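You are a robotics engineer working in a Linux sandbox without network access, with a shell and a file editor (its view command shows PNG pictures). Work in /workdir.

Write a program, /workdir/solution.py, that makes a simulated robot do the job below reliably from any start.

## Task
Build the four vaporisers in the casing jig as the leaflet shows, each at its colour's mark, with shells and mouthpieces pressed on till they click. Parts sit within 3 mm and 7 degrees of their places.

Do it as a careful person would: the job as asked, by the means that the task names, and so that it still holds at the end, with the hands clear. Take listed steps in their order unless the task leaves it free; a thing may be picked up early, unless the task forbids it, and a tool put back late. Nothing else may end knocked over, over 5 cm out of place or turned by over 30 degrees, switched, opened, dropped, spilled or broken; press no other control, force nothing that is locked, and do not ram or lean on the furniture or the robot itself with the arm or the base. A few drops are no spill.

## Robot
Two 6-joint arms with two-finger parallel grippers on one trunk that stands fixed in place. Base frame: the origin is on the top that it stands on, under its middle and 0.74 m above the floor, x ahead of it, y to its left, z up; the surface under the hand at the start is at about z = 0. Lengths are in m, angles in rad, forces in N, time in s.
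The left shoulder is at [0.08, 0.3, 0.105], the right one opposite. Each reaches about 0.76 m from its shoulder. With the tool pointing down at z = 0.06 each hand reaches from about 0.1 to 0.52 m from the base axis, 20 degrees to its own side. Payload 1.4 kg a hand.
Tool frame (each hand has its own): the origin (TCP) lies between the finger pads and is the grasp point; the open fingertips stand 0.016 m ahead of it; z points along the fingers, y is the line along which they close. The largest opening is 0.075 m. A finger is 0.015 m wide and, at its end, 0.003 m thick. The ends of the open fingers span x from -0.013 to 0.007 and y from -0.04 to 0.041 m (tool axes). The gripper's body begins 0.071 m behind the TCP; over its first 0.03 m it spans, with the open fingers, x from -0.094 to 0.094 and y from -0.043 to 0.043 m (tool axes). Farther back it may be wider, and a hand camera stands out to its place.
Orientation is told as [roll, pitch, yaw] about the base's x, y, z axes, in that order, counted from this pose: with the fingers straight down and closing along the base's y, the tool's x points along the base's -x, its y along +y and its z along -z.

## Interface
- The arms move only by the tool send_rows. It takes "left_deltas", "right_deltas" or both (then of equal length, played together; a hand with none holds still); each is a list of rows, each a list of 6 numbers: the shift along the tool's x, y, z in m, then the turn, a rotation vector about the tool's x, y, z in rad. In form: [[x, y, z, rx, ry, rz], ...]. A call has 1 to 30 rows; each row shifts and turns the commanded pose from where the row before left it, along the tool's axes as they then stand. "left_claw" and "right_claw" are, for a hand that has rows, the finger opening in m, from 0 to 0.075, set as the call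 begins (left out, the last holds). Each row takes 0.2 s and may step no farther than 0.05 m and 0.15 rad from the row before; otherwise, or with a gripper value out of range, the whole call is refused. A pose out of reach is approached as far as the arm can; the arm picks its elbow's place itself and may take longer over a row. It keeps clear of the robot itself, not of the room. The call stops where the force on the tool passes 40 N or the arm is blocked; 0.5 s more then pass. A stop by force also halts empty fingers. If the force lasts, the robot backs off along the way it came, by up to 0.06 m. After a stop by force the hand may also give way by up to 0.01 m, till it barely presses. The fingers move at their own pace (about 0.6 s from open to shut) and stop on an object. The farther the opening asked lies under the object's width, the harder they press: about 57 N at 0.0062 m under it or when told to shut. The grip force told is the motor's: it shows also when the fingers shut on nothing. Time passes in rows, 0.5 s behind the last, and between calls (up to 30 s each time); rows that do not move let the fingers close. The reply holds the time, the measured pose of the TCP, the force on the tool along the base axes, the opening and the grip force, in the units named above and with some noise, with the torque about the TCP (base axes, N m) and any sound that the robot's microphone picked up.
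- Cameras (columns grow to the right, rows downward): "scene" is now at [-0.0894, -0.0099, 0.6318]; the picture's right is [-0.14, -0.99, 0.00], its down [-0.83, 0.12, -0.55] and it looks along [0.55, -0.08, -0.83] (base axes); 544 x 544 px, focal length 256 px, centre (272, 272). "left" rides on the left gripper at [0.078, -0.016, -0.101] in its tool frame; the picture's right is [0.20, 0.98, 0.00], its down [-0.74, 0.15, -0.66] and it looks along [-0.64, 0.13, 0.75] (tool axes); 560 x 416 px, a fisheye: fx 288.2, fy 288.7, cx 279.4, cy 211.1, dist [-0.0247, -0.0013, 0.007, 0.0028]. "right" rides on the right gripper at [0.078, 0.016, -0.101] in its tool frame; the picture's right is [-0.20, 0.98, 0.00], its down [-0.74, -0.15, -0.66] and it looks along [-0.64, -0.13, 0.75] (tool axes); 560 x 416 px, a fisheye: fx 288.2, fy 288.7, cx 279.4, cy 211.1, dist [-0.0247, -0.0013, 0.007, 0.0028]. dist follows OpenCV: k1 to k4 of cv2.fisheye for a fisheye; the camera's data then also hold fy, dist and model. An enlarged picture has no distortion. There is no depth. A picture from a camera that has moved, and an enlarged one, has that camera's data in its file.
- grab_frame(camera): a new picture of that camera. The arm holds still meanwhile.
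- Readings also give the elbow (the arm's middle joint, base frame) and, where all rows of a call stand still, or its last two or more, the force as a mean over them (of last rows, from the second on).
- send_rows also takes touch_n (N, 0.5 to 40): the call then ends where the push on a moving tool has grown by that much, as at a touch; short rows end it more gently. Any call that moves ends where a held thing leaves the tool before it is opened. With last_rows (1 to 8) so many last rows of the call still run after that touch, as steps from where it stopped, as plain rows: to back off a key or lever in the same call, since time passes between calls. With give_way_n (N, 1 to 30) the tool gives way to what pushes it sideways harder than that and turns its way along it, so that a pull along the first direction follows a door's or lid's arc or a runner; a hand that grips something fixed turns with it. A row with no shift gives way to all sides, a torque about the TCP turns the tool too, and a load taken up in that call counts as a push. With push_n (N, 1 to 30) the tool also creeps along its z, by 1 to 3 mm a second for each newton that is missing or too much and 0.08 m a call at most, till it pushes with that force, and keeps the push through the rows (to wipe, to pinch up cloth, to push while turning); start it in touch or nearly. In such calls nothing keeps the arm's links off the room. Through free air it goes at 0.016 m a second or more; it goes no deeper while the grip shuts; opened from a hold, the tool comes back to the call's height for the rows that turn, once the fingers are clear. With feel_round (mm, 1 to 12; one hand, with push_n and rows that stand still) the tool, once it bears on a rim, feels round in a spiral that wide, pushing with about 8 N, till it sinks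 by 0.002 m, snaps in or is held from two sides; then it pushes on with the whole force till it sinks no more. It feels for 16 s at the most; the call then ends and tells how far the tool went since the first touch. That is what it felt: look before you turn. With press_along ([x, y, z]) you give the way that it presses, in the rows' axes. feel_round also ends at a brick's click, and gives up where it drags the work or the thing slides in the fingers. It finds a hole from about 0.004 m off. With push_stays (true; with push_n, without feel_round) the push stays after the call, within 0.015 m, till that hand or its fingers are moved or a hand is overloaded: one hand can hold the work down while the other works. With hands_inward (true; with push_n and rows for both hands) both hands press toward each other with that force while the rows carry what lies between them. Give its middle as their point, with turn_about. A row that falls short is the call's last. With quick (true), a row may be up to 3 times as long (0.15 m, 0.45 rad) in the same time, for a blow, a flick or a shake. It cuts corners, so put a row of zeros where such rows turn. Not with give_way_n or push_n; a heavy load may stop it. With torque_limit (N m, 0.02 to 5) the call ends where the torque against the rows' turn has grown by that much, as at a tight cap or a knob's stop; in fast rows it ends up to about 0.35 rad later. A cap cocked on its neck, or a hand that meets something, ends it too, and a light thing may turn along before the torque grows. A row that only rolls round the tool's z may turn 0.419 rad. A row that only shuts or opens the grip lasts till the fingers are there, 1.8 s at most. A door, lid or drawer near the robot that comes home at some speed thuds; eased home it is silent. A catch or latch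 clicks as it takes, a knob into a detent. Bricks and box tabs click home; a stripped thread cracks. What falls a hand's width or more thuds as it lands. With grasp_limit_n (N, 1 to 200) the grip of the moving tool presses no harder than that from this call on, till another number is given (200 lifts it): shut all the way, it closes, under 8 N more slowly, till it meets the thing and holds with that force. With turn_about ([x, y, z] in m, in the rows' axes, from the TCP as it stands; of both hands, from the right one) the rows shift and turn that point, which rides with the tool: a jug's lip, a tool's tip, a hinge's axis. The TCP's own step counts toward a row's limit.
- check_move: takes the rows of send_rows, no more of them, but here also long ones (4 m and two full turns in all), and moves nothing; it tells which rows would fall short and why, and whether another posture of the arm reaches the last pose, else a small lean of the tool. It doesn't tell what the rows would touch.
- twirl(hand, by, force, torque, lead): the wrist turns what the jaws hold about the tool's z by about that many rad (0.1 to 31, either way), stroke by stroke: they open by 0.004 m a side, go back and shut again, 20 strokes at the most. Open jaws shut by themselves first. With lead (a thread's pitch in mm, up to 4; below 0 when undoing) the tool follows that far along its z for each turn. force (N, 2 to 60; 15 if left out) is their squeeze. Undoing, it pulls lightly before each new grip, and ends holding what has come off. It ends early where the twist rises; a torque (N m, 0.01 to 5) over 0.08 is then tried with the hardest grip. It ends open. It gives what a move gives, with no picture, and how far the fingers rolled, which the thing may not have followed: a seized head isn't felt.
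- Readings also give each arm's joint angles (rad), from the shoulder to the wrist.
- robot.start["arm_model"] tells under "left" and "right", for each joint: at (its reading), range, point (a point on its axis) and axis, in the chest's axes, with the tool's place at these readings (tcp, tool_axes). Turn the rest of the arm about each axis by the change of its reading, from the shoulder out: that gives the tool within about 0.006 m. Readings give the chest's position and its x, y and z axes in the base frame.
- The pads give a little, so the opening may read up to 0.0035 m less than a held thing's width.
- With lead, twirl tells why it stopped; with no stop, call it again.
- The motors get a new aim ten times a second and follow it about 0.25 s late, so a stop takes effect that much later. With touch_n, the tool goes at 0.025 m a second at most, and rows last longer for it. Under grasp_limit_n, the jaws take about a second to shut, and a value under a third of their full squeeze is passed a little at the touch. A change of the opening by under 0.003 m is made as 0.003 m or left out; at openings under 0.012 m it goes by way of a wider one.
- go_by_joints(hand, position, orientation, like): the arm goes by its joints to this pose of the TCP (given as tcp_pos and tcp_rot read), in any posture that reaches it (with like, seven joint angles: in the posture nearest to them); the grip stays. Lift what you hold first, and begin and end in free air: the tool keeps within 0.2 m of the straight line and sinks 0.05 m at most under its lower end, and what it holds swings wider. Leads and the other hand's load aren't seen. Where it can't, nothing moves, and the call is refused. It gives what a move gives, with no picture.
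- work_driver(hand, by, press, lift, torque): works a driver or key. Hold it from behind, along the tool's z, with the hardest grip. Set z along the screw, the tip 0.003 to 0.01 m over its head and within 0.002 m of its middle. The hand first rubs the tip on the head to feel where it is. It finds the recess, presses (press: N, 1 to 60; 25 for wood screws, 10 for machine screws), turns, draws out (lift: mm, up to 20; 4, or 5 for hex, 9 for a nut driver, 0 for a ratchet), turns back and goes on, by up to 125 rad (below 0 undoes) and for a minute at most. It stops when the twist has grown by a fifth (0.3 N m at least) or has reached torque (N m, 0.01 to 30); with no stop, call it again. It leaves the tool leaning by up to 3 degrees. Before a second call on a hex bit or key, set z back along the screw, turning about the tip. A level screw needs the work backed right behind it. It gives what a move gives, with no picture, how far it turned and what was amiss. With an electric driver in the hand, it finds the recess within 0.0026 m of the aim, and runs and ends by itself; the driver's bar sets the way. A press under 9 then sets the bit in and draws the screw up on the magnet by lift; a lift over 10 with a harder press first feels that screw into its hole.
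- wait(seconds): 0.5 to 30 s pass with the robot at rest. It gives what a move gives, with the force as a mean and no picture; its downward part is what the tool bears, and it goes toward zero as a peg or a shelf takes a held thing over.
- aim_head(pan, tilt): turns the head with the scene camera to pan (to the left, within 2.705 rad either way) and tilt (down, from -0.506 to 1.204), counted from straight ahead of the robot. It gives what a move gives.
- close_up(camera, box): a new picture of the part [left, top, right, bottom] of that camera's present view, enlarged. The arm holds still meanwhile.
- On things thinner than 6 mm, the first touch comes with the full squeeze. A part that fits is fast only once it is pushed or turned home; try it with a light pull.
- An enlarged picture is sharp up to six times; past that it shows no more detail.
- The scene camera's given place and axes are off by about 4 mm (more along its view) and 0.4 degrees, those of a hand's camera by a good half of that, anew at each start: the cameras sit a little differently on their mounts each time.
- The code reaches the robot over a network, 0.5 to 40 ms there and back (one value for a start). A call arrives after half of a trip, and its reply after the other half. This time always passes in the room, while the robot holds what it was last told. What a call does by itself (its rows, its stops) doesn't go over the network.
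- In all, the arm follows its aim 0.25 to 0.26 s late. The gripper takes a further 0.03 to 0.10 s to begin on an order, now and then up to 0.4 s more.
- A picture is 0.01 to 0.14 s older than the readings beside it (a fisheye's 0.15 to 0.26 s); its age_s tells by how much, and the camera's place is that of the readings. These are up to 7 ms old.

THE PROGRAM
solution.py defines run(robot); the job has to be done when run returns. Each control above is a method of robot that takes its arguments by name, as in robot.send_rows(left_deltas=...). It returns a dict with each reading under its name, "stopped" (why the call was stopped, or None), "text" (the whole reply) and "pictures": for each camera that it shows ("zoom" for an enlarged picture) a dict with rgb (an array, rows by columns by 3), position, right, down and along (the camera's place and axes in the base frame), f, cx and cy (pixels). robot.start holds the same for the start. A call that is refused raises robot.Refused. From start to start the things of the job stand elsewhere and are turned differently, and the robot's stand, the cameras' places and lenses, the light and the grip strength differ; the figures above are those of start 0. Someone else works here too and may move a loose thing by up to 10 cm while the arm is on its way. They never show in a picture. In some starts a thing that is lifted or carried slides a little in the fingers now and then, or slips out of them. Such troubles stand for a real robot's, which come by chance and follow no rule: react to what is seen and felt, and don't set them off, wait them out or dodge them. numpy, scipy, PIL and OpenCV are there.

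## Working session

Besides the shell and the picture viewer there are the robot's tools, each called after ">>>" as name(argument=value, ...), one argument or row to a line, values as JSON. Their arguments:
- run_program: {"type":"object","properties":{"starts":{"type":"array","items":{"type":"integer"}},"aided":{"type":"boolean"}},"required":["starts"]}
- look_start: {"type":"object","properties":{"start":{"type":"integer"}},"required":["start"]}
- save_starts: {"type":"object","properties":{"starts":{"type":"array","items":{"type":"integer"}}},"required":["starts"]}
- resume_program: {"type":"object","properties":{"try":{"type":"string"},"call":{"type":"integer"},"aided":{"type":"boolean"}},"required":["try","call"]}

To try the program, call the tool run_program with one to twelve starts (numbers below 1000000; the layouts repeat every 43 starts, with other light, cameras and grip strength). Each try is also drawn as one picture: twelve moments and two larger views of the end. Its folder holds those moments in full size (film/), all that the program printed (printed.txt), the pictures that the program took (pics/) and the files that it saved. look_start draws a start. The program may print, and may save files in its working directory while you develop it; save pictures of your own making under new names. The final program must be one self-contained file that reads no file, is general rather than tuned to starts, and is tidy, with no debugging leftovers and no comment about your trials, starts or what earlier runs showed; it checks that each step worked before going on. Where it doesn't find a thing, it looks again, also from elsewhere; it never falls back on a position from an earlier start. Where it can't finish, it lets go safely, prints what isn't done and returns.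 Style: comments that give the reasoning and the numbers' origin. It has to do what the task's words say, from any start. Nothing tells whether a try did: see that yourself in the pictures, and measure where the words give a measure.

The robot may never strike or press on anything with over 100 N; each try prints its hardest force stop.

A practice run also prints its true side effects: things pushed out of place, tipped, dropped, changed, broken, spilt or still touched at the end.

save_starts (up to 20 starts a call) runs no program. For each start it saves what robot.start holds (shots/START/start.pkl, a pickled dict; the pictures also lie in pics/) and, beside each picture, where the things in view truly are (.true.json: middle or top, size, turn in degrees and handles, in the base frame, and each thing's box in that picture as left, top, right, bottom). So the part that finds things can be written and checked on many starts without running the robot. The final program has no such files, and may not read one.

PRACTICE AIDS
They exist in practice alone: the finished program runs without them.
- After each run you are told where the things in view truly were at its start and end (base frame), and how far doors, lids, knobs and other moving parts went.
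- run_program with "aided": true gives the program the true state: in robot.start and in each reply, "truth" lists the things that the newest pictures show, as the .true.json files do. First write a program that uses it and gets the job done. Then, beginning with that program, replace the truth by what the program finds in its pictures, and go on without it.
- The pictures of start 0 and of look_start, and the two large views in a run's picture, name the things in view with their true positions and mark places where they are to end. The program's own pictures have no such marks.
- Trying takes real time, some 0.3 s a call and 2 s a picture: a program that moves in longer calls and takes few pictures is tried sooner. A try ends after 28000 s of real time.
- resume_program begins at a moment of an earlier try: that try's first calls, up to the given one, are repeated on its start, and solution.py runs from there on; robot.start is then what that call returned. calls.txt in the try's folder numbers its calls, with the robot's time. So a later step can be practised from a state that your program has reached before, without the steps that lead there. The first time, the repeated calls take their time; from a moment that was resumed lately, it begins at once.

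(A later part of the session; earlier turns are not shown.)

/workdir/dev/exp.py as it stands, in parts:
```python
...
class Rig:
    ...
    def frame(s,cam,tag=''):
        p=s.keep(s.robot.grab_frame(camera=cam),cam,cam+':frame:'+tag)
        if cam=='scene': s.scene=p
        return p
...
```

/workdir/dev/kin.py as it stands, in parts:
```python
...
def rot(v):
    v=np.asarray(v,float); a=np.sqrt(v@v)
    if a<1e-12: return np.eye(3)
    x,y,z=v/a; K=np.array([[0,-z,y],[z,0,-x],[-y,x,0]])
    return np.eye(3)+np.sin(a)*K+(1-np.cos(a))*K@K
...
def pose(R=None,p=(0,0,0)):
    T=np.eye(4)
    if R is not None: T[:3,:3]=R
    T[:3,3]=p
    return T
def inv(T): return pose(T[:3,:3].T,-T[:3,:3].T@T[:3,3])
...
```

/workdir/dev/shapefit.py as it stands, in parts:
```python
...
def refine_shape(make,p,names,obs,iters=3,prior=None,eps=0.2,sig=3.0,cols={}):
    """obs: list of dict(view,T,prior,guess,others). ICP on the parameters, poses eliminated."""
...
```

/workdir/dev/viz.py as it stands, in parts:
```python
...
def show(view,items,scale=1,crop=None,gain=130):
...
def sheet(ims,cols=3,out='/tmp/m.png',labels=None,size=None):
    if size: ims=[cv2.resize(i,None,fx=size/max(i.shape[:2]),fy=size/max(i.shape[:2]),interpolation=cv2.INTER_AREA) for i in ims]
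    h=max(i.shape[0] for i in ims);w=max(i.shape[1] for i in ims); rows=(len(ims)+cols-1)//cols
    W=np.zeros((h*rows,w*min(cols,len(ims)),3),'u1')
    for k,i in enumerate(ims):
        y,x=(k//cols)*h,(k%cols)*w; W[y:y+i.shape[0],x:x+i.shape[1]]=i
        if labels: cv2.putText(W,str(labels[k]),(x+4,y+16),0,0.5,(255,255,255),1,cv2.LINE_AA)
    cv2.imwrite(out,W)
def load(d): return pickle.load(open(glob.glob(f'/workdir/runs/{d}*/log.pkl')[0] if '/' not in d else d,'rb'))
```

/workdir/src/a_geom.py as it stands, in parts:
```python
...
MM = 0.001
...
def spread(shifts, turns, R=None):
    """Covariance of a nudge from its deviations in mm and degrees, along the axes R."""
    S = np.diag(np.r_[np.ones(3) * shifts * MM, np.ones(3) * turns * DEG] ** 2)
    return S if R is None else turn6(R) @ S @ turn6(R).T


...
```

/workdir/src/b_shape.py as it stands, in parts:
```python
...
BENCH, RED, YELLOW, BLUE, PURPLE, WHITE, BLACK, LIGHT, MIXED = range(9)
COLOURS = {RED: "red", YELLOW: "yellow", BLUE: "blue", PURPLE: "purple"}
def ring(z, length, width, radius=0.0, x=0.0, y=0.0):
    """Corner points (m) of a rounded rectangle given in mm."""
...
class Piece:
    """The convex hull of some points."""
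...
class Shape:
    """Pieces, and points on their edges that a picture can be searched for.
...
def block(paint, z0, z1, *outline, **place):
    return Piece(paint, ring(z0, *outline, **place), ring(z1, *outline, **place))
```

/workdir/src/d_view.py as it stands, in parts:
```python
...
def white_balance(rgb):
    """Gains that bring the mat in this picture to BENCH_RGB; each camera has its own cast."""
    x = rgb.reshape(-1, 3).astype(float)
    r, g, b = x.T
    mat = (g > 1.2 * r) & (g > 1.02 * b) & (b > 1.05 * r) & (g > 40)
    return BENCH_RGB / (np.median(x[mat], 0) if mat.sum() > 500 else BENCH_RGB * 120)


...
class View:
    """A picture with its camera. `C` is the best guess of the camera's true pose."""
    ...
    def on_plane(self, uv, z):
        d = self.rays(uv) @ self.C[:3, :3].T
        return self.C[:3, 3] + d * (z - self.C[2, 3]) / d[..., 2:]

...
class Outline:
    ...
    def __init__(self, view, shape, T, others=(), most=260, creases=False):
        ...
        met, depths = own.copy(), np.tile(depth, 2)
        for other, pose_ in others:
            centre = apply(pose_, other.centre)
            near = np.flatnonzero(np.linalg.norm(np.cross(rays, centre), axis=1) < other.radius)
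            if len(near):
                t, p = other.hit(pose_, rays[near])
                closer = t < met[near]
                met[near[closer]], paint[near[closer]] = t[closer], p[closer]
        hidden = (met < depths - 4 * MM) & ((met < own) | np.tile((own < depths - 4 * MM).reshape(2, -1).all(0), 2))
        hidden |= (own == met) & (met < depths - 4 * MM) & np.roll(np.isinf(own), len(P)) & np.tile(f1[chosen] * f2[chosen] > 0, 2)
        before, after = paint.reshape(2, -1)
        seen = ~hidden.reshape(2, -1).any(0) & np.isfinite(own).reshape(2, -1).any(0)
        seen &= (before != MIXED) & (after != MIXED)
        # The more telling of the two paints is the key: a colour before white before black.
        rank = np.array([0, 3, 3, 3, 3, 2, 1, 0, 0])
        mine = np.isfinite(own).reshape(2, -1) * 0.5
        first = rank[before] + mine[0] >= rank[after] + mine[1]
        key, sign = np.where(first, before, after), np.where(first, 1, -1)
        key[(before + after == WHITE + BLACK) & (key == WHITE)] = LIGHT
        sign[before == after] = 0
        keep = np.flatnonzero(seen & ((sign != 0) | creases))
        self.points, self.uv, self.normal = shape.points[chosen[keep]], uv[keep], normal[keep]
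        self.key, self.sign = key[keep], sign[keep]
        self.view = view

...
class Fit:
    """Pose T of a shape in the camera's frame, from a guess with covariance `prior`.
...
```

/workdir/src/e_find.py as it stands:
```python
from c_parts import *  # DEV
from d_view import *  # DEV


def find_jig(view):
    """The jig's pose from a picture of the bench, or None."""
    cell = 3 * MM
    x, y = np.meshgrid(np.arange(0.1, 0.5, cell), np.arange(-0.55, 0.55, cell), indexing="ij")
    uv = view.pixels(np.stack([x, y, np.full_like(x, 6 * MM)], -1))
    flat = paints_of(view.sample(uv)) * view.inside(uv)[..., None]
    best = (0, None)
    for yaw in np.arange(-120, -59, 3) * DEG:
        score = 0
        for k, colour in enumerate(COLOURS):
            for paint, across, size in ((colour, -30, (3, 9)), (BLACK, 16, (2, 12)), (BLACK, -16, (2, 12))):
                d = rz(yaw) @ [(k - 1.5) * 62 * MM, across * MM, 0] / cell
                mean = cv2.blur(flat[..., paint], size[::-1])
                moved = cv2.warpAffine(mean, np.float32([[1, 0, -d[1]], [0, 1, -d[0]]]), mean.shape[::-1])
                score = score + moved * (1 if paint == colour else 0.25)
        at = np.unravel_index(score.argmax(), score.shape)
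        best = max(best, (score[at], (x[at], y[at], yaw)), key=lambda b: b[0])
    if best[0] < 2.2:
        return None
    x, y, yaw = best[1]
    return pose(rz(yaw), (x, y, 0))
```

View /tmp/m.png

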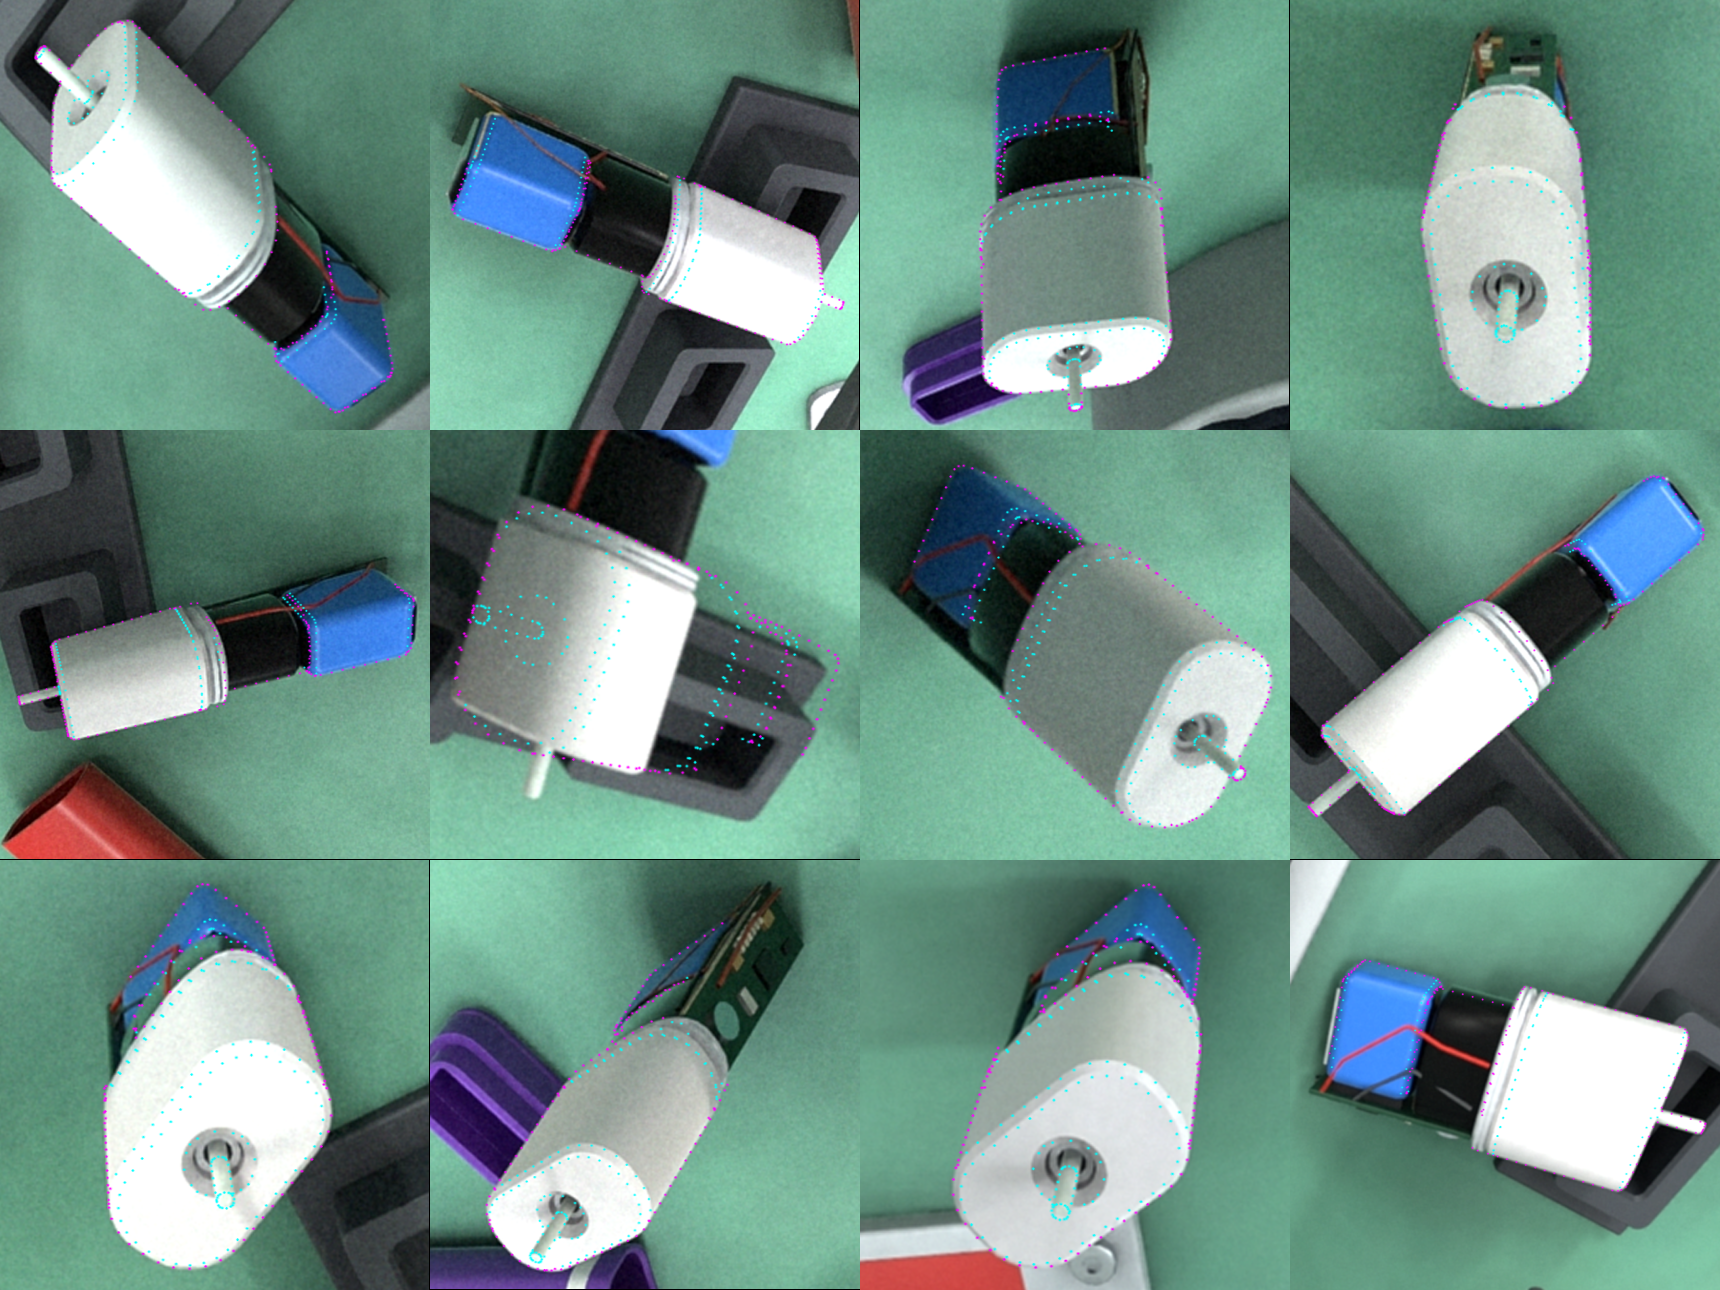

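```bash
cd /workdir && cat > /tmp/a.py <<'E'
import sys; sys.path.insert(0,'/workdir/dev')
from viz import *
ims=[];lab=[]
L=load('006_start0')
for i,p in enumerate(L):
    if 'fingers' in p['tag'] and p['tag'].startswith('right'): ims.append(np.clip(p['rgb'][...,::-1]*1.5,0,255).astype('u1')); lab.append(p['tag']+' %.4f'%p['read']['right_gripper_width'])
L=load('005_start0')
for i in (3,6): ims.append(np.clip(L[i]['rgb'][...,::-1]*1.5,0,255).astype('u1')); lab.append(L[i]['tag'])
sheet(ims,3,labels=lab)
E
python3 /tmp/a.py
```

```text
(no output)
```

View /tmp/m.png

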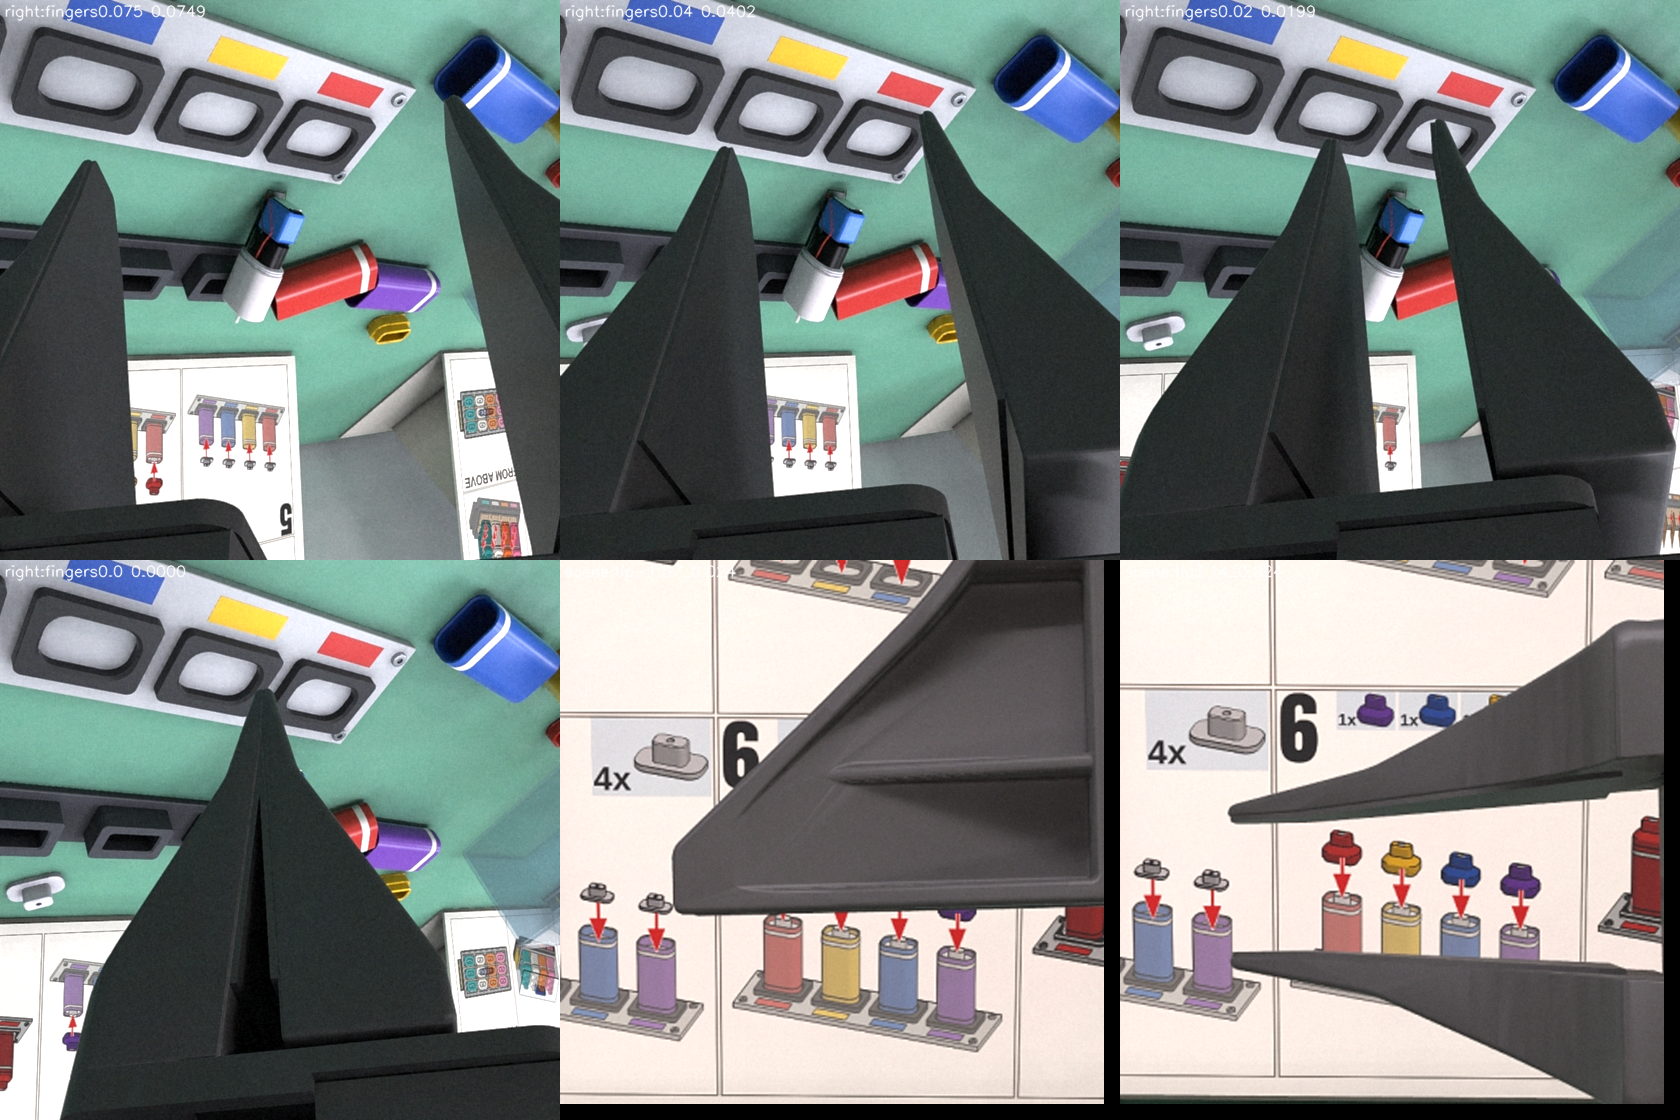

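```bash
cd /workdir && python3 - <<'E'
s=open('src/d_view.py').read()
a=s.index("        hidden = (met < depths");b=s.index("        keep = np.flatnonzero(seen")
s=s[:a]+'''        in_front = (met < depths - 4 * MM).reshape(2, -1)
        hidden = in_front.all(0) | (in_front & (met < own).reshape(2, -1)).any(0)
        mine = np.isfinite(own).reshape(2, -1)
        before, after = paint.reshape(2, -1)
        seen = ~hidden & mine.any(0) & (before != MIXED) & (after != MIXED)
        # The more telling paint is the key: a colour before white; black is told by lightness.
        rank = np.array([1, 3, 3, 3, 3, 2, 0, 0, 0])
        first = rank[before] + 0.5 * mine[0] >= rank[after] + 0.5 * mine[1]
        key, sign = np.where(first, before, after), np.where(first, 1, -1)
        key[((before == BLACK) | (after == BLACK)) & (rank[key] < 3)] = LIGHT
        sign[before == after] = 0
'''+s[b:]
open('src/d_view.py','w').write(s)
E
cat >> dev/models.py <<'E'
FING_P=dict(i0=0.,o0=2.3,xp0=5.5,xm0=-5.5,z1=-12.,i1=0.5,o1=7.5,xp1=6.,xm1=-33.,z2=-46.,i2=2.,o2=22.,xp2=6.,xm2=-67.,z0=16.)
def make_fingers(p=FING_P,w=0.04):
    P=[]
    for s in (1,-1):
        st=[np.array([[x,s*(w*500+y),p['z%d'%k]] for x in (p['xp%d'%k],p['xm%d'%k]) for y in (p['i%d'%k],p['o%d'%k])])*MM for k in range(3)]
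        P+=[Piece(BLACK,st[0],st[1]),Piece(BLACK,st[1],st[2])]
    return Shape(P,spacing=1.5*MM)
E
cat > /tmp/f.py <<'E'
import sys; sys.path.insert(0,'/workdir/dev')
from shapefit import *
from models import *
import kin
CAM={'left':pose(rot([-0.5997,-0.4882,1.3036]),[0.0782,-0.0161,-0.1005]),'right':pose(rot([-0.515,-0.6324,1.690]),[0.0782,0.0162,-0.1002])}
obs=[];cols={}
for s in (0,6,10,11):
    for p in load(f'/workdir/runs/006_start{s}/log.pkl'):
        if 'fingers' in p['tag'] and 'fingers0.0' != p['tag'].split(':')[1]:
            h=p['tag'].split(':')[0]; w=float(p['tag'].split('fingers')[1]); v=View(p,white_balance(p['rgb'])); G=inv(CAM[h]); pr=spread(2,0.25)
            F=Fit(v,make_fingers(FING_P,w),G,pr,slack=5*MM)
            obs.append(dict(view=v,T=F.T,guess=G,prior=pr,w=w,s=s,h=h)); cols[id(v)]=w
p=refine_shape(make_fingers,FING_P,'i0 o0 xm0 z1 i1 o1 xp1 xm1 i2 o2 xp2 xm2'.split(),obs,6,cols=cols)
for o in obs: print(o['s'],o['h'],o['w'],round(o['F'].support,2),(gap(CAM[o['h']],inv(o['T']))*[1e3,1e3,1e3,57,57,57]).round(2))
sheet([show(o['view'],[(make_fingers(p,o['w']),o['T'])],1,gain=170) for o in obs[:6]],3)
E
python3 /tmp/f.py
```

```text
support 0.551 rms mm 0.169 24
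support 0.627 rms mm 0.153 24
support 0.685 rms mm 0.143 24
support 0.715 rms mm 0.12 24
support 0.718 rms mm 0.106 24
support 0.716 rms mm 0.1 24
{'i0': (-0.1, 0.03), 'o0': (2.76, 0.05), 'xm0': (-7.24, 0.17), 'z1': (-11.12, 0.11), 'i1': (0.84, 0.03), 'o1': (7.89, 0.07), 'xp1': (5.2, 0.1), 'xm1': (-30.92, 0.14), 'i2': (3.04, 0.03), 'o2': (22.79, 0.11), 'xp2': (4.92, 0.14), 'xm2': (-62.28, 0.24)}
0 right 0.075 0.87 [-2.18  1.66  1.34  0.05  0.09 -0.11]
0 right 0.04 0.69 [-2.01  1.69  1.55  0.1  -0.02 -0.13]
0 right 0.02 0.61 [-1.62  1.62  1.14  0.09 -0.06 -0.22]
0 left 0.075 0.79 [ 2.13  0.63 -2.1   0.06  0.14 -0.03]
0 left 0.04 0.66 [ 2.34  0.67 -1.89  0.05  0.01 -0.  ]
0 left 0.02 0.6 [ 2.08  0.41 -1.32 -0.01 -0.04 -0.14]
6 right 0.075 0.46 [ 1.31  3.23 -4.17 -0.07 -0.13  0.16]
6 right 0.04 0.87 [-4.45 -0.84  5.03  0.09  0.09  0.06]
6 right 0.02 0.69 [-4.05 -0.47  4.75  0.16 -0.06  0.2 ]
6 left 0.075 0.81 [-1.61  1.99 -0.53 -0.3   0.21  0.18]
6 left 0.04 0.74 [-1.59  1.56 -0.4  -0.46  0.17  0.1 ]
6 left 0.02 0.58 [-1.29  1.44 -0.57 -0.42  0.06  0.03]
10 right 0.075 0.89 [ 3.13  1.79 -0.39  0.22  0.15 -0.04]
10 right 0.04 0.78 [ 3.23  1.99 -0.05  0.32  0.03 -0.02]
10 right 0.02 0.64 [ 3.43  1.94 -0.24  0.31 -0.   -0.08]
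10 left 0.075 0.86 [-0.67 -2.27  1.54 -0.1   0.22  0.15]
10 left 0.04 0.61 [-0.6  -2.36  1.65 -0.14  0.15  0.14]
10 left 0.02 0.55 [-0.22 -2.25  1.47 -0.13  0.03  0.22]
11 right 0.075 0.85 [-3.33 -0.33  1.78  0.16  0.25 -0.16]
11 right 0.04 0.7 [-3.15 -0.49  1.67  0.09  0.19 -0.21]
11 right 0.02 0.63 [-3.48 -0.16  2.41  0.15  0.14  0.03]
11 left 0.075 0.87 [-0.68  2.2   3.59 -0.1   0.22  0.01]
11 left 0.04 0.79 [-0.52  2.35  3.71 -0.08  0.13  0.06]
11 left 0.02 0.64 [ 0.06  2.15  2.82  0.    0.07 -0.03]
```

View /tmp/m.png

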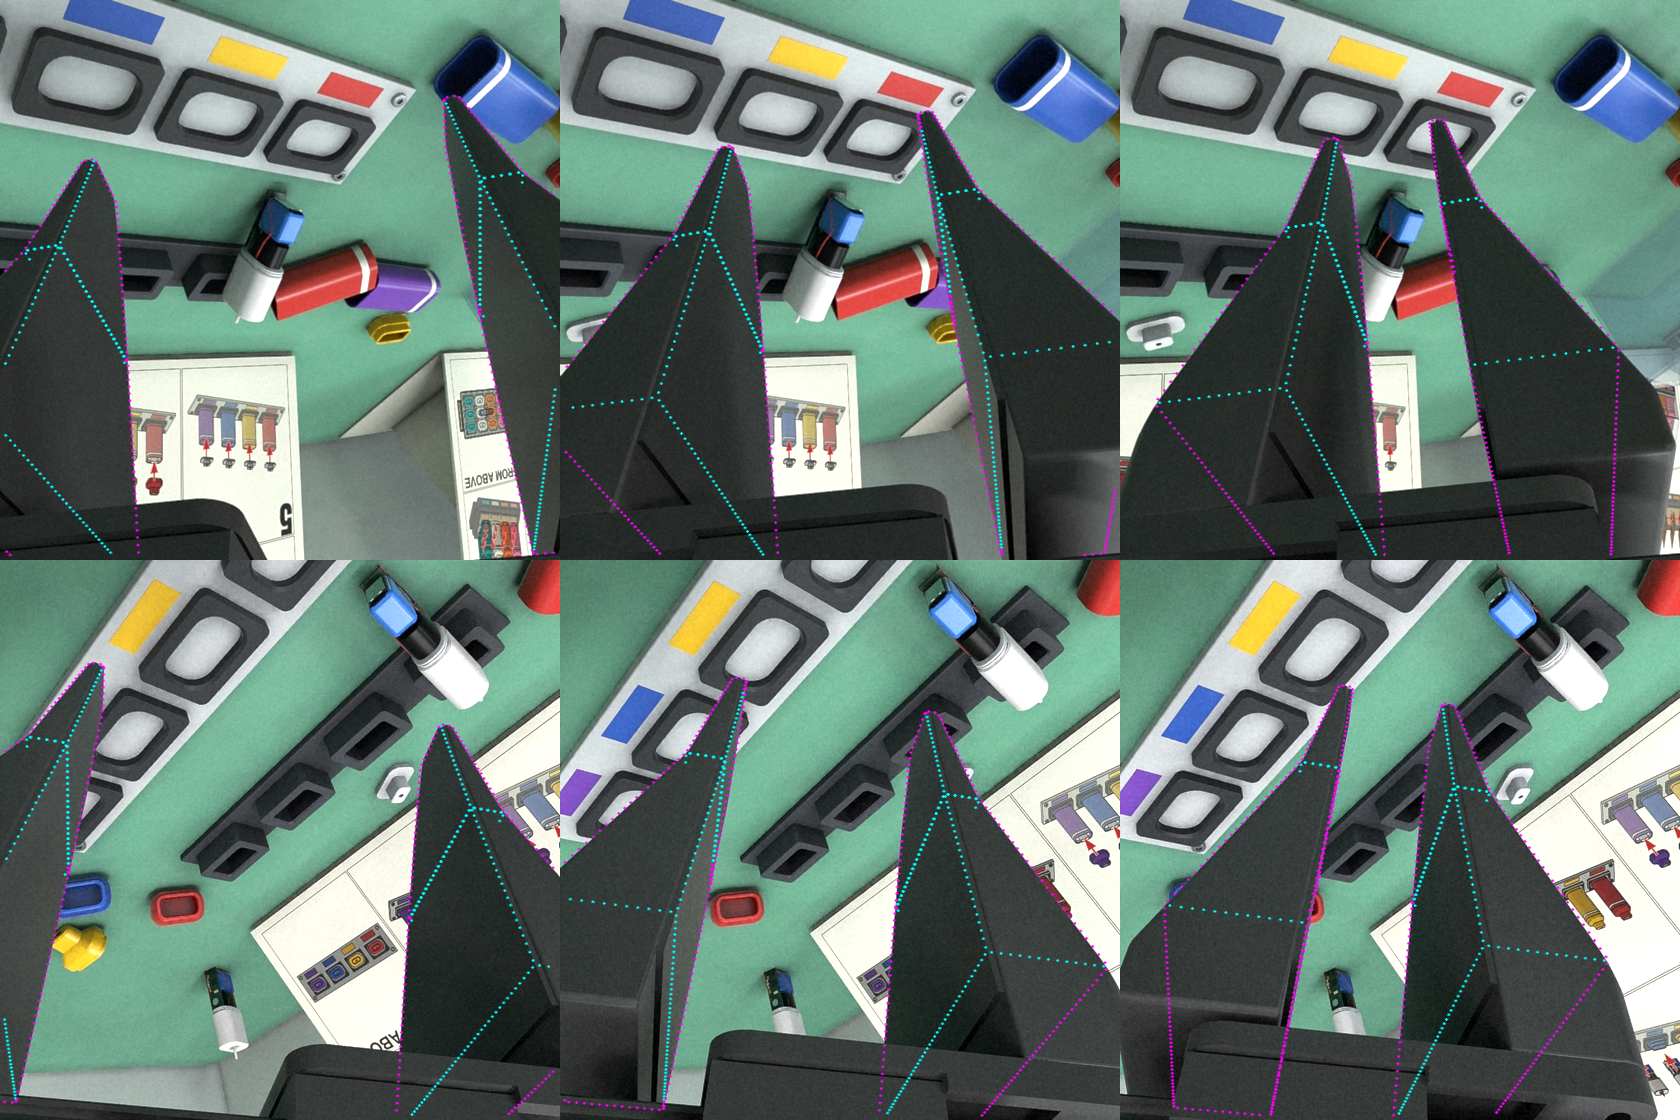

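```bash
cd /workdir && cat > src/c_parts.py <<'E'
from b_shape import *  # DEV

# ---------------------------------------------------------------------------
# The things of the job. Sizes are in mm, measured from their outlines in enlarged pictures.
# A part's origin is the middle of its underside as built, z up, x along its length.
# ---------------------------------------------------------------------------
BODY = (38, 24, 9)  # length, width and corner radius of cap, shell and mouthpiece
SPIGOT = (33.7, 19.7, 7)  # what cap and mouthpiece push into the shell


def inset(outline, by):
    return tuple(size - k * by for size, k in zip(outline, (2, 2, 1)))


def cap_shape(paint):
    spigot = Piece(paint, ring(9, *SPIGOT), ring(15.7, *SPIGOT), ring(17, *inset(SPIGOT, 1.3)))
    return Shape([block(paint, 0, 9, *BODY), spigot], [(ring(17, 29.5, 15.5, 2), 1)])


def shell_shape(paint):
    pieces = [block(paint, 0, 61.9, *BODY), block(WHITE, 61.9, 67, *BODY), block(paint, 67, 73, *BODY)]
    return Shape(pieces, [(ring(73, 34, 20, 7), 1), (ring(0, 34, 20, 7), -1)])


def mouthpiece_shape(paint):
    root, tip = (23.5, 10.4, 4.8), (22.6, 10.4, 4.8)
    return Shape([Piece(paint, ring(0, *inset(SPIGOT, 1)), ring(1, *SPIGOT), ring(5, *SPIGOT)),
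                  Piece(paint, ring(5, *BODY), ring(12.5, *BODY), ring(19.4, *root)),
                  Piece(paint, ring(19.4, *root), ring(30.2, *tip), ring(31.5, *inset(tip, 1.3)))],
                 [(ring(0, 27, 13, 4), -1), (ring(31.5, 9, 3, 1.4), 1)])


def core_shape(_):
    """Battery towards -x, circuit board towards +x, pad and pin on top."""
    pad, battery = (31.6, 18.4, 8), (20.6, 13, 1.6)
    return Shape([Piece(WHITE, ring(38, *pad), ring(69.3, *pad), ring(70.5, *inset(pad, 1.2))),
                  Piece(BLUE, ring(3.4, *inset(battery, 1), x=-2), ring(4.4, *battery, x=-2),
                        ring(20.3, *battery, x=-2), ring(21.3, *inset(battery, 1), x=-2)),
                  block(BLACK, 21.3, 38, 21.8, 14.3, 6.9, x=-1.1),
                  block(MIXED, 0, 38, 4.7, 14, x=10.6),
                  block(WHITE, 70.5, 80, 2.1, 2.1, 1)], [(ring(70.5, 9, 9, 4.4), 1)])


def seal_shape(_):
    boss = (16, 9, 2.5)
    return Shape([block(WHITE, 0, 1.9, 32, 18, 6.8),
                  Piece(WHITE, ring(1.9, *boss), ring(13, *boss), ring(13.6, *inset(boss, 0.6))),
                  block(BLACK, 13.6, 13.65, 3.3, 3.3, 1.6)], spacing=1.5 * MM)


PITCH = 62  # from nest to nest
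PLATE = 6  # the jig's top
NEST = 5.25  # a nest's rim over the plate


def jig_shape():
    """x runs from the red to the purple nest, y away from the marks; z = 0 is the bench."""
    pieces = [block(WHITE, 0, PLATE, 263, 69.5, y=-5.5)]
    for k, colour in enumerate(COLOURS):
        x = (k - 1.5) * PITCH
        pieces.append(block(BLACK, PLATE, PLATE + NEST, 52.1, 38.05, 4.4, x=x))
        pieces.append(block(colour, PLATE - 0.1, PLATE + 0.1, 36, 13, x=x, y=-30.45))
    return Shape(pieces, spacing=3 * MM)


JIG = jig_shape()

# Sections through a finger: z, x from, x to, inner and outer face counted from the opening.
FINGER = [(16, -7.2, 5.5, -0.1, 2.8), (-11.1, -30.9, 5.2, 0.85, 7.9), (-46, -62.3, 4.9, 3.0, 22.8),
          (-56, -94, 4.9, 3.5, 26), (-75, -94, 4.9, 3.5, 26)]


def fingers_shape(opening):
    """The gripper as its own camera sees it, in the tool's frame."""
    pieces = [block(MIXED, -100, -71, 112, 90, x=-38)]
    for side in (1, -1):
        cuts = [np.array([(x, side * (opening / MM / 2 + y), z) for x in (x0, x1) for y in (y0, y1)]) * MM
                for z, x0, x1, y0, y1 in FINGER]
        pieces += [Piece(BLACK, *cuts[:2]), Piece(BLACK, *cuts[1:3]), Piece(MIXED, *cuts[2:])]
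    return Shape(pieces)
E
cat > /tmp/a.py <<'E'
import sys; sys.path.insert(0,'/workdir/dev')
from viz import *
def mosaic(L,F=1000):
    fr=[p for p in L if 'frame' in p['tag']][0]; k=F/fr['f']
    x0,y0,x1,y1=20,130,524,400
    W,H=int((x1-x0)*k),int((y1-y0)*k); cx,cy=(fr['cx']-x0)*k,(fr['cy']-y0)*k
    im=np.zeros((H,W,3),'u1')
    for p in [fr]+sorted([p for p in L if p['tag'].startswith('scene') and p is not fr],key=lambda p:p['f']):
        s=F/p['f']; M=np.float32([[s,0,cx-.5-s*(p['cx']-.5)],[0,s,cy-.5-s*(p['cy']-.5)]])
        cv2.warpAffine(p['rgb'],M,(W,H),im,cv2.INTER_LINEAR,cv2.BORDER_TRANSPARENT)
    return dict(fr,rgb=im,f=F,cx=cx,cy=cy),fr
if __name__=='__main__':
    ims=[]
    for s in (3,10,14):
        m,fr=mosaic(load(f'/workdir/runs/004_start{s}/log.pkl')); ims.append(m['rgb'][...,::-1]); print(m['rgb'].shape,fr['f'])
    sheet(ims,1,size=1300)
E
cp /tmp/a.py dev/mos.py; python3 /tmp/a.py
```

```text
(1169, 2182, 3) 230.9
(1113, 2079, 3) 242.4
(1265, 2361, 3) 213.4
```

View /tmp/m.png

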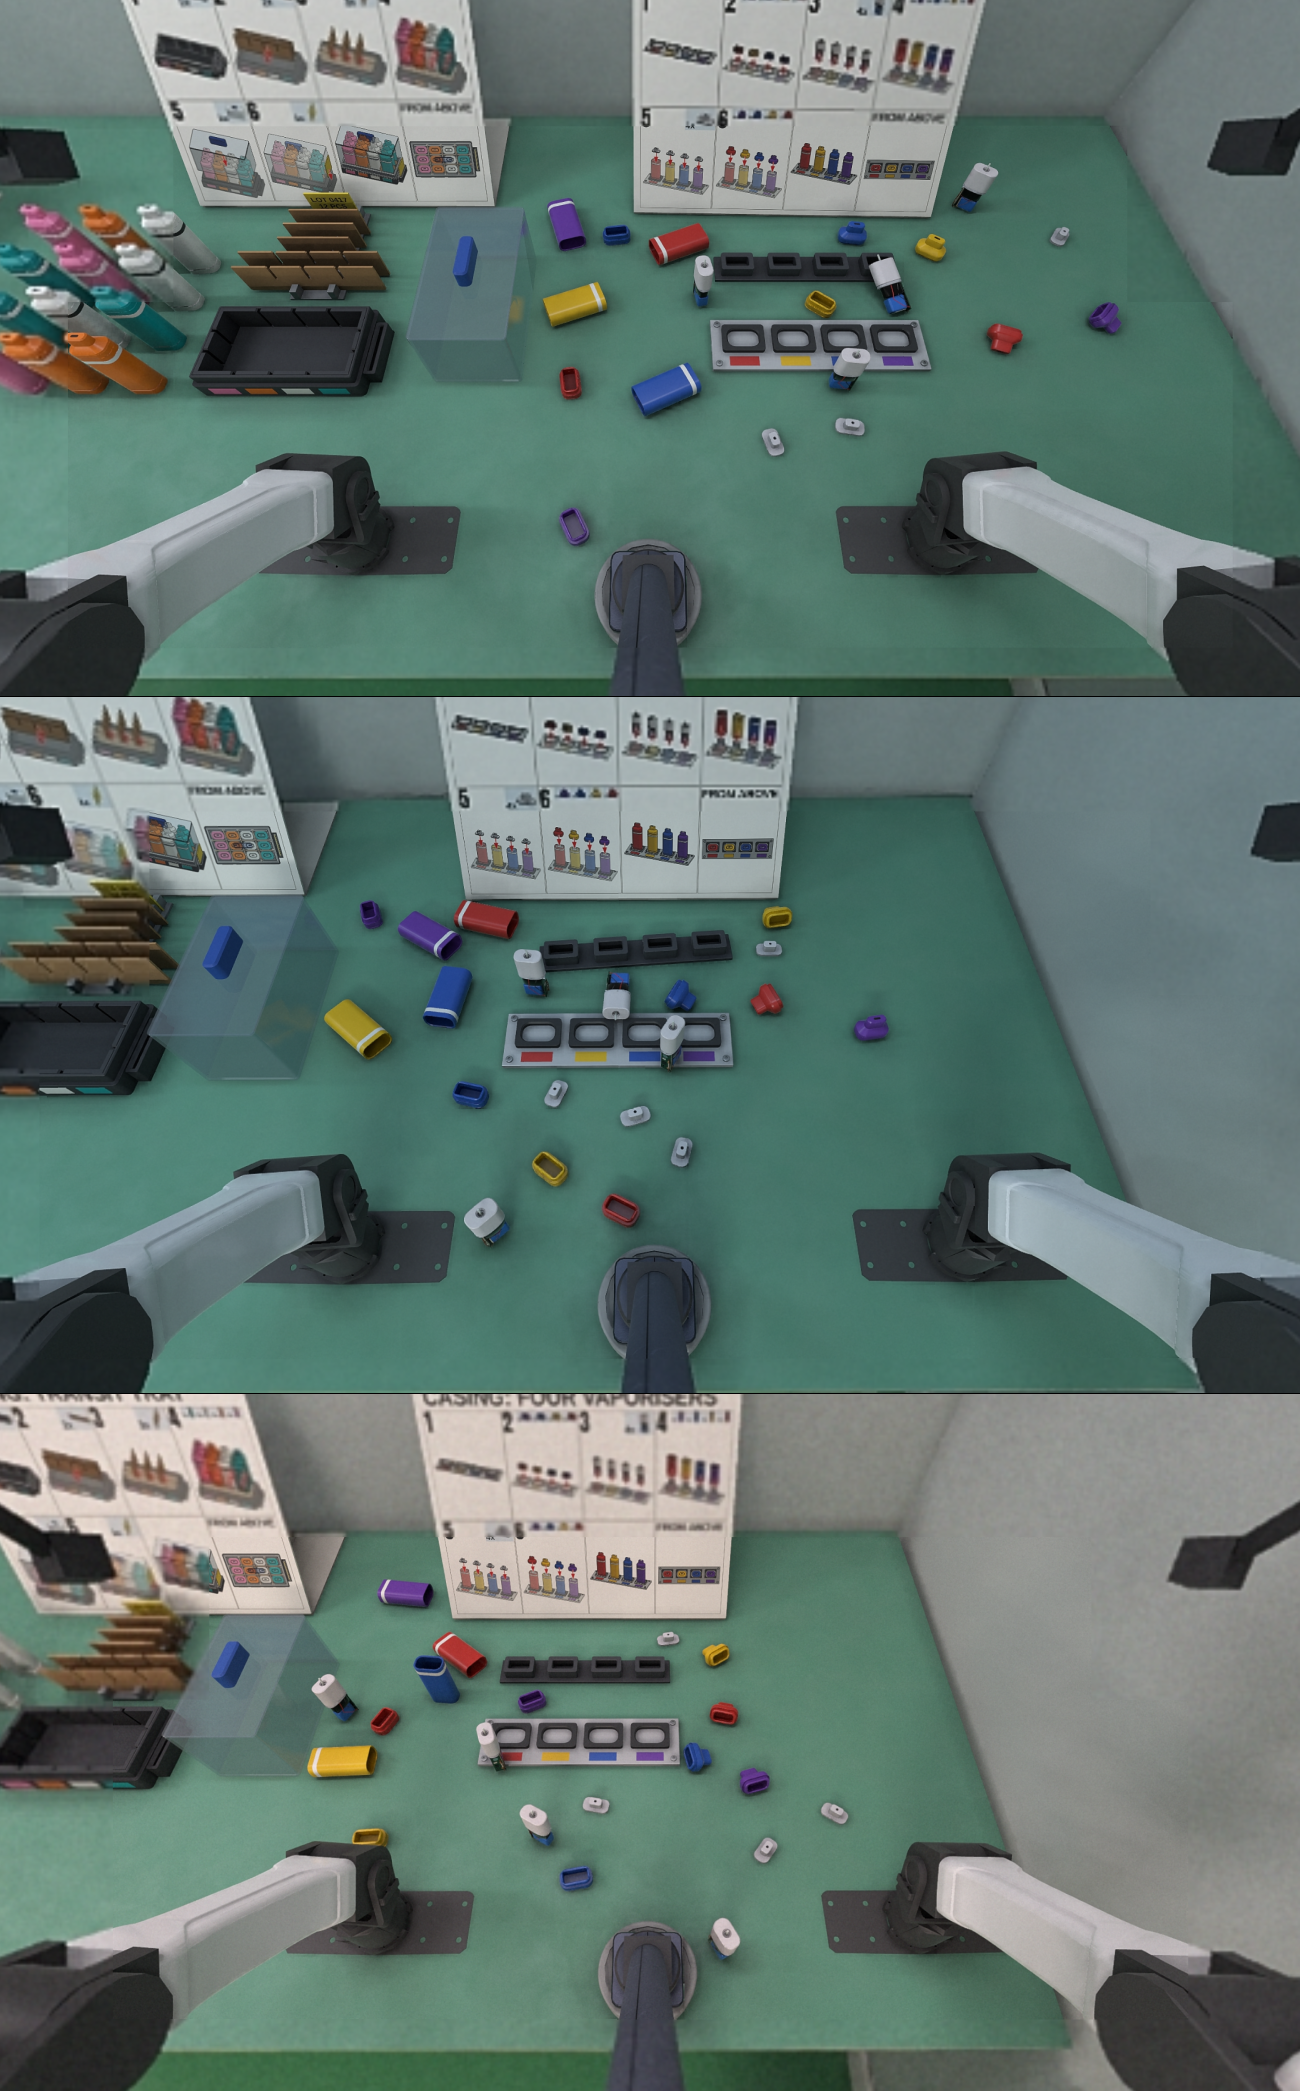

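```bash
cd /workdir && cat > /tmp/b.py <<'E'
import sys; sys.path.insert(0,'/workdir/dev')
from mos import *
def scene(s):
    L=load(f'/workdir/runs/004_start{s}/log.pkl'); m,fr=mosaic(L)
    v=View(m,white_balance(fr['rgb'][200:350,200:350])); J=find_jig(v)
    R=v.C[:3,:3].T
    F=Fit(v,JIG,inv(v.C)@J,spread([6,6,12],0.4)+spread(0,[0,0,3],R),slack=8*MM)
    Jw=v.C@F.T; J=pose(rz(np.arctan2(Jw[1,0],Jw[0,0])),[Jw[0,3],Jw[1,3],0]); v.C=J@inv(F.T)
    return v,J,F,L
if __name__=='__main__':
  for s,pts in ((3,dict(lidbot=[(428,380),(517,380),(536,252)],leaf=[(634,211),(932,216)],leaf2=[(199,204),(495,206),(511,120)],wall=[(1110,125),(1300,440),(600,120)],rack=[(713,280),(885,281)],plate=[(461,507),(455,573),(260,570),(836,507),(843,574)],pole=[(596,593),(701,593),(648,540)])),
   (10,dict(lidbot=[(196,1078),(297,1078),(337,945)],leaf=[(466,898),(779,898)],leaf2=[(304,894),(340,803)],wall=[(972,796),(1120,1150)],rack=[(543,971),(732,959)],plate=[(455,1211),(448,1280),(853,1210)],pole=[(598,1303),(710,1303),(654,1245)])),
   (14,dict(lidbot=[(205,1773),(300,1774),(340,1660)],leaf=[(453,1617),(726,1618)],leaf2=[(310,1613),(346,1535)],wall=[(900,1533),(1070,2040)],rack=[(501,1683),(670,1683)],plate=[(474,1891),(468,1952),(822,1892)],pole=[(598,1970),(696,1970),(647,1922)]))):
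    v,J,F,L=scene(s); k=v.size[0]/1300; off={3:0,10:697,14:1394}[s]; print(s,'jig',J[:2,3],round(F.support,2))
    for n,P in pts.items():
        W=v.on_plane((np.array(P)-[0,off])*k,0); print('  ',n,((W-(J[:3,3] if n not in('plate','pole') else 0))[:,:2]*1000).round().tolist())
    top={3:[(407,339),(506,339),(522,208),(433,208)],10:[(155,1031),(267,1031),(303,897),(207,897)],14:[(163,1735),(266,1735),(303,1616),(215,1616)]}[s]
    for z in (0.09,0.1,0.11): print('   lidtop',z,((v.on_plane((np.array(top)-[0,off])*k,z)-J[:3,3])[:,:2]*1000).round().tolist())
E
cp /tmp/b.py dev/scn.py; python3 /tmp/b.py
```

```text
3 jig [ 0.303  -0.2076] 0.9
   lidbot [[-55.0, 473.0], [-55.0, 367.0], [143.0, 363.0]]
   leaf [[219.0, 230.0], [211.0, -194.0]]
   leaf2 [[230.0, 853.0], [228.0, 429.0], [413.0, 428.0]]
   wall [[407.0, -523.0], [-131.0, -535.0], [414.0, 287.0]]
   rack [[96.0, 124.0], [95.0, -104.0]]
   plate [[94.0, 202.0], [26.0, 198.0], [29.0, 396.0], [94.0, -200.0], [25.0, -196.0]]
   pole [[7.0, 54.0], [7.0, -51.0], [59.0, 2.0]]
   lidtop 0.09 [[-54.0, 467.0], [-53.0, 362.0], [136.0, 365.0], [136.0, 474.0]]
   lidtop 0.1 [[-60.0, 463.0], [-60.0, 359.0], [126.0, 362.0], [126.0, 469.0]]
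   lidtop 0.11 [[-66.0, 458.0], [-66.0, 356.0], [117.0, 359.0], [116.0, 464.0]]
10 jig [0.3013 0.0365] 0.86
   lidbot [[-55.0, 478.0], [-55.0, 364.0], [140.0, 366.0]]
   leaf [[221.0, 212.0], [221.0, -212.0]]
   leaf2 [[229.0, 433.0], [416.0, 430.0]]
   wall [[430.0, -527.0], [-143.0, -538.0]]
   rack [[97.0, 97.0], [116.0, -142.0]]
   plate [[93.0, 197.0], [26.0, 194.0], [93.0, -206.0]]
   pole [[5.0, 49.0], [5.0, -57.0], [59.0, -4.0]]
   lidtop 0.09 [[-49.0, 465.0], [-49.0, 351.0], [135.0, 365.0], [135.0, 477.0]]
   lidtop 0.1 [[-56.0, 456.0], [-56.0, 344.0], [125.0, 358.0], [125.0, 467.0]]
   lidtop 0.11 [[-62.0, 446.0], [-62.0, 337.0], [115.0, 350.0], [115.0, 458.0]]
14 jig [0.3004 0.0933] 0.92
   lidbot [[-53.0, 486.0], [-54.0, 362.0], [136.0, 363.0]]
   leaf [[222.0, 212.0], [220.0, -211.0]]
   leaf2 [[230.0, 436.0], [413.0, 430.0]]
   wall [[419.0, -525.0], [-362.0, -523.0]]
   rack [[94.0, 120.0], [94.0, -122.0]]
   plate [[92.0, 204.0], [24.0, 200.0], [91.0, -200.0]]
   pole [[6.0, 56.0], [6.0, -50.0], [57.0, 3.0]]
   lidtop 0.09 [[-51.0, 472.0], [-51.0, 352.0], [136.0, 368.0], [136.0, 485.0]]
   lidtop 0.1 [[-57.0, 461.0], [-57.0, 344.0], [126.0, 359.0], [126.0, 474.0]]
   lidtop 0.11 [[-64.0, 451.0], [-64.0, 336.0], [116.0, 351.0], [116.0, 463.0]]
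```

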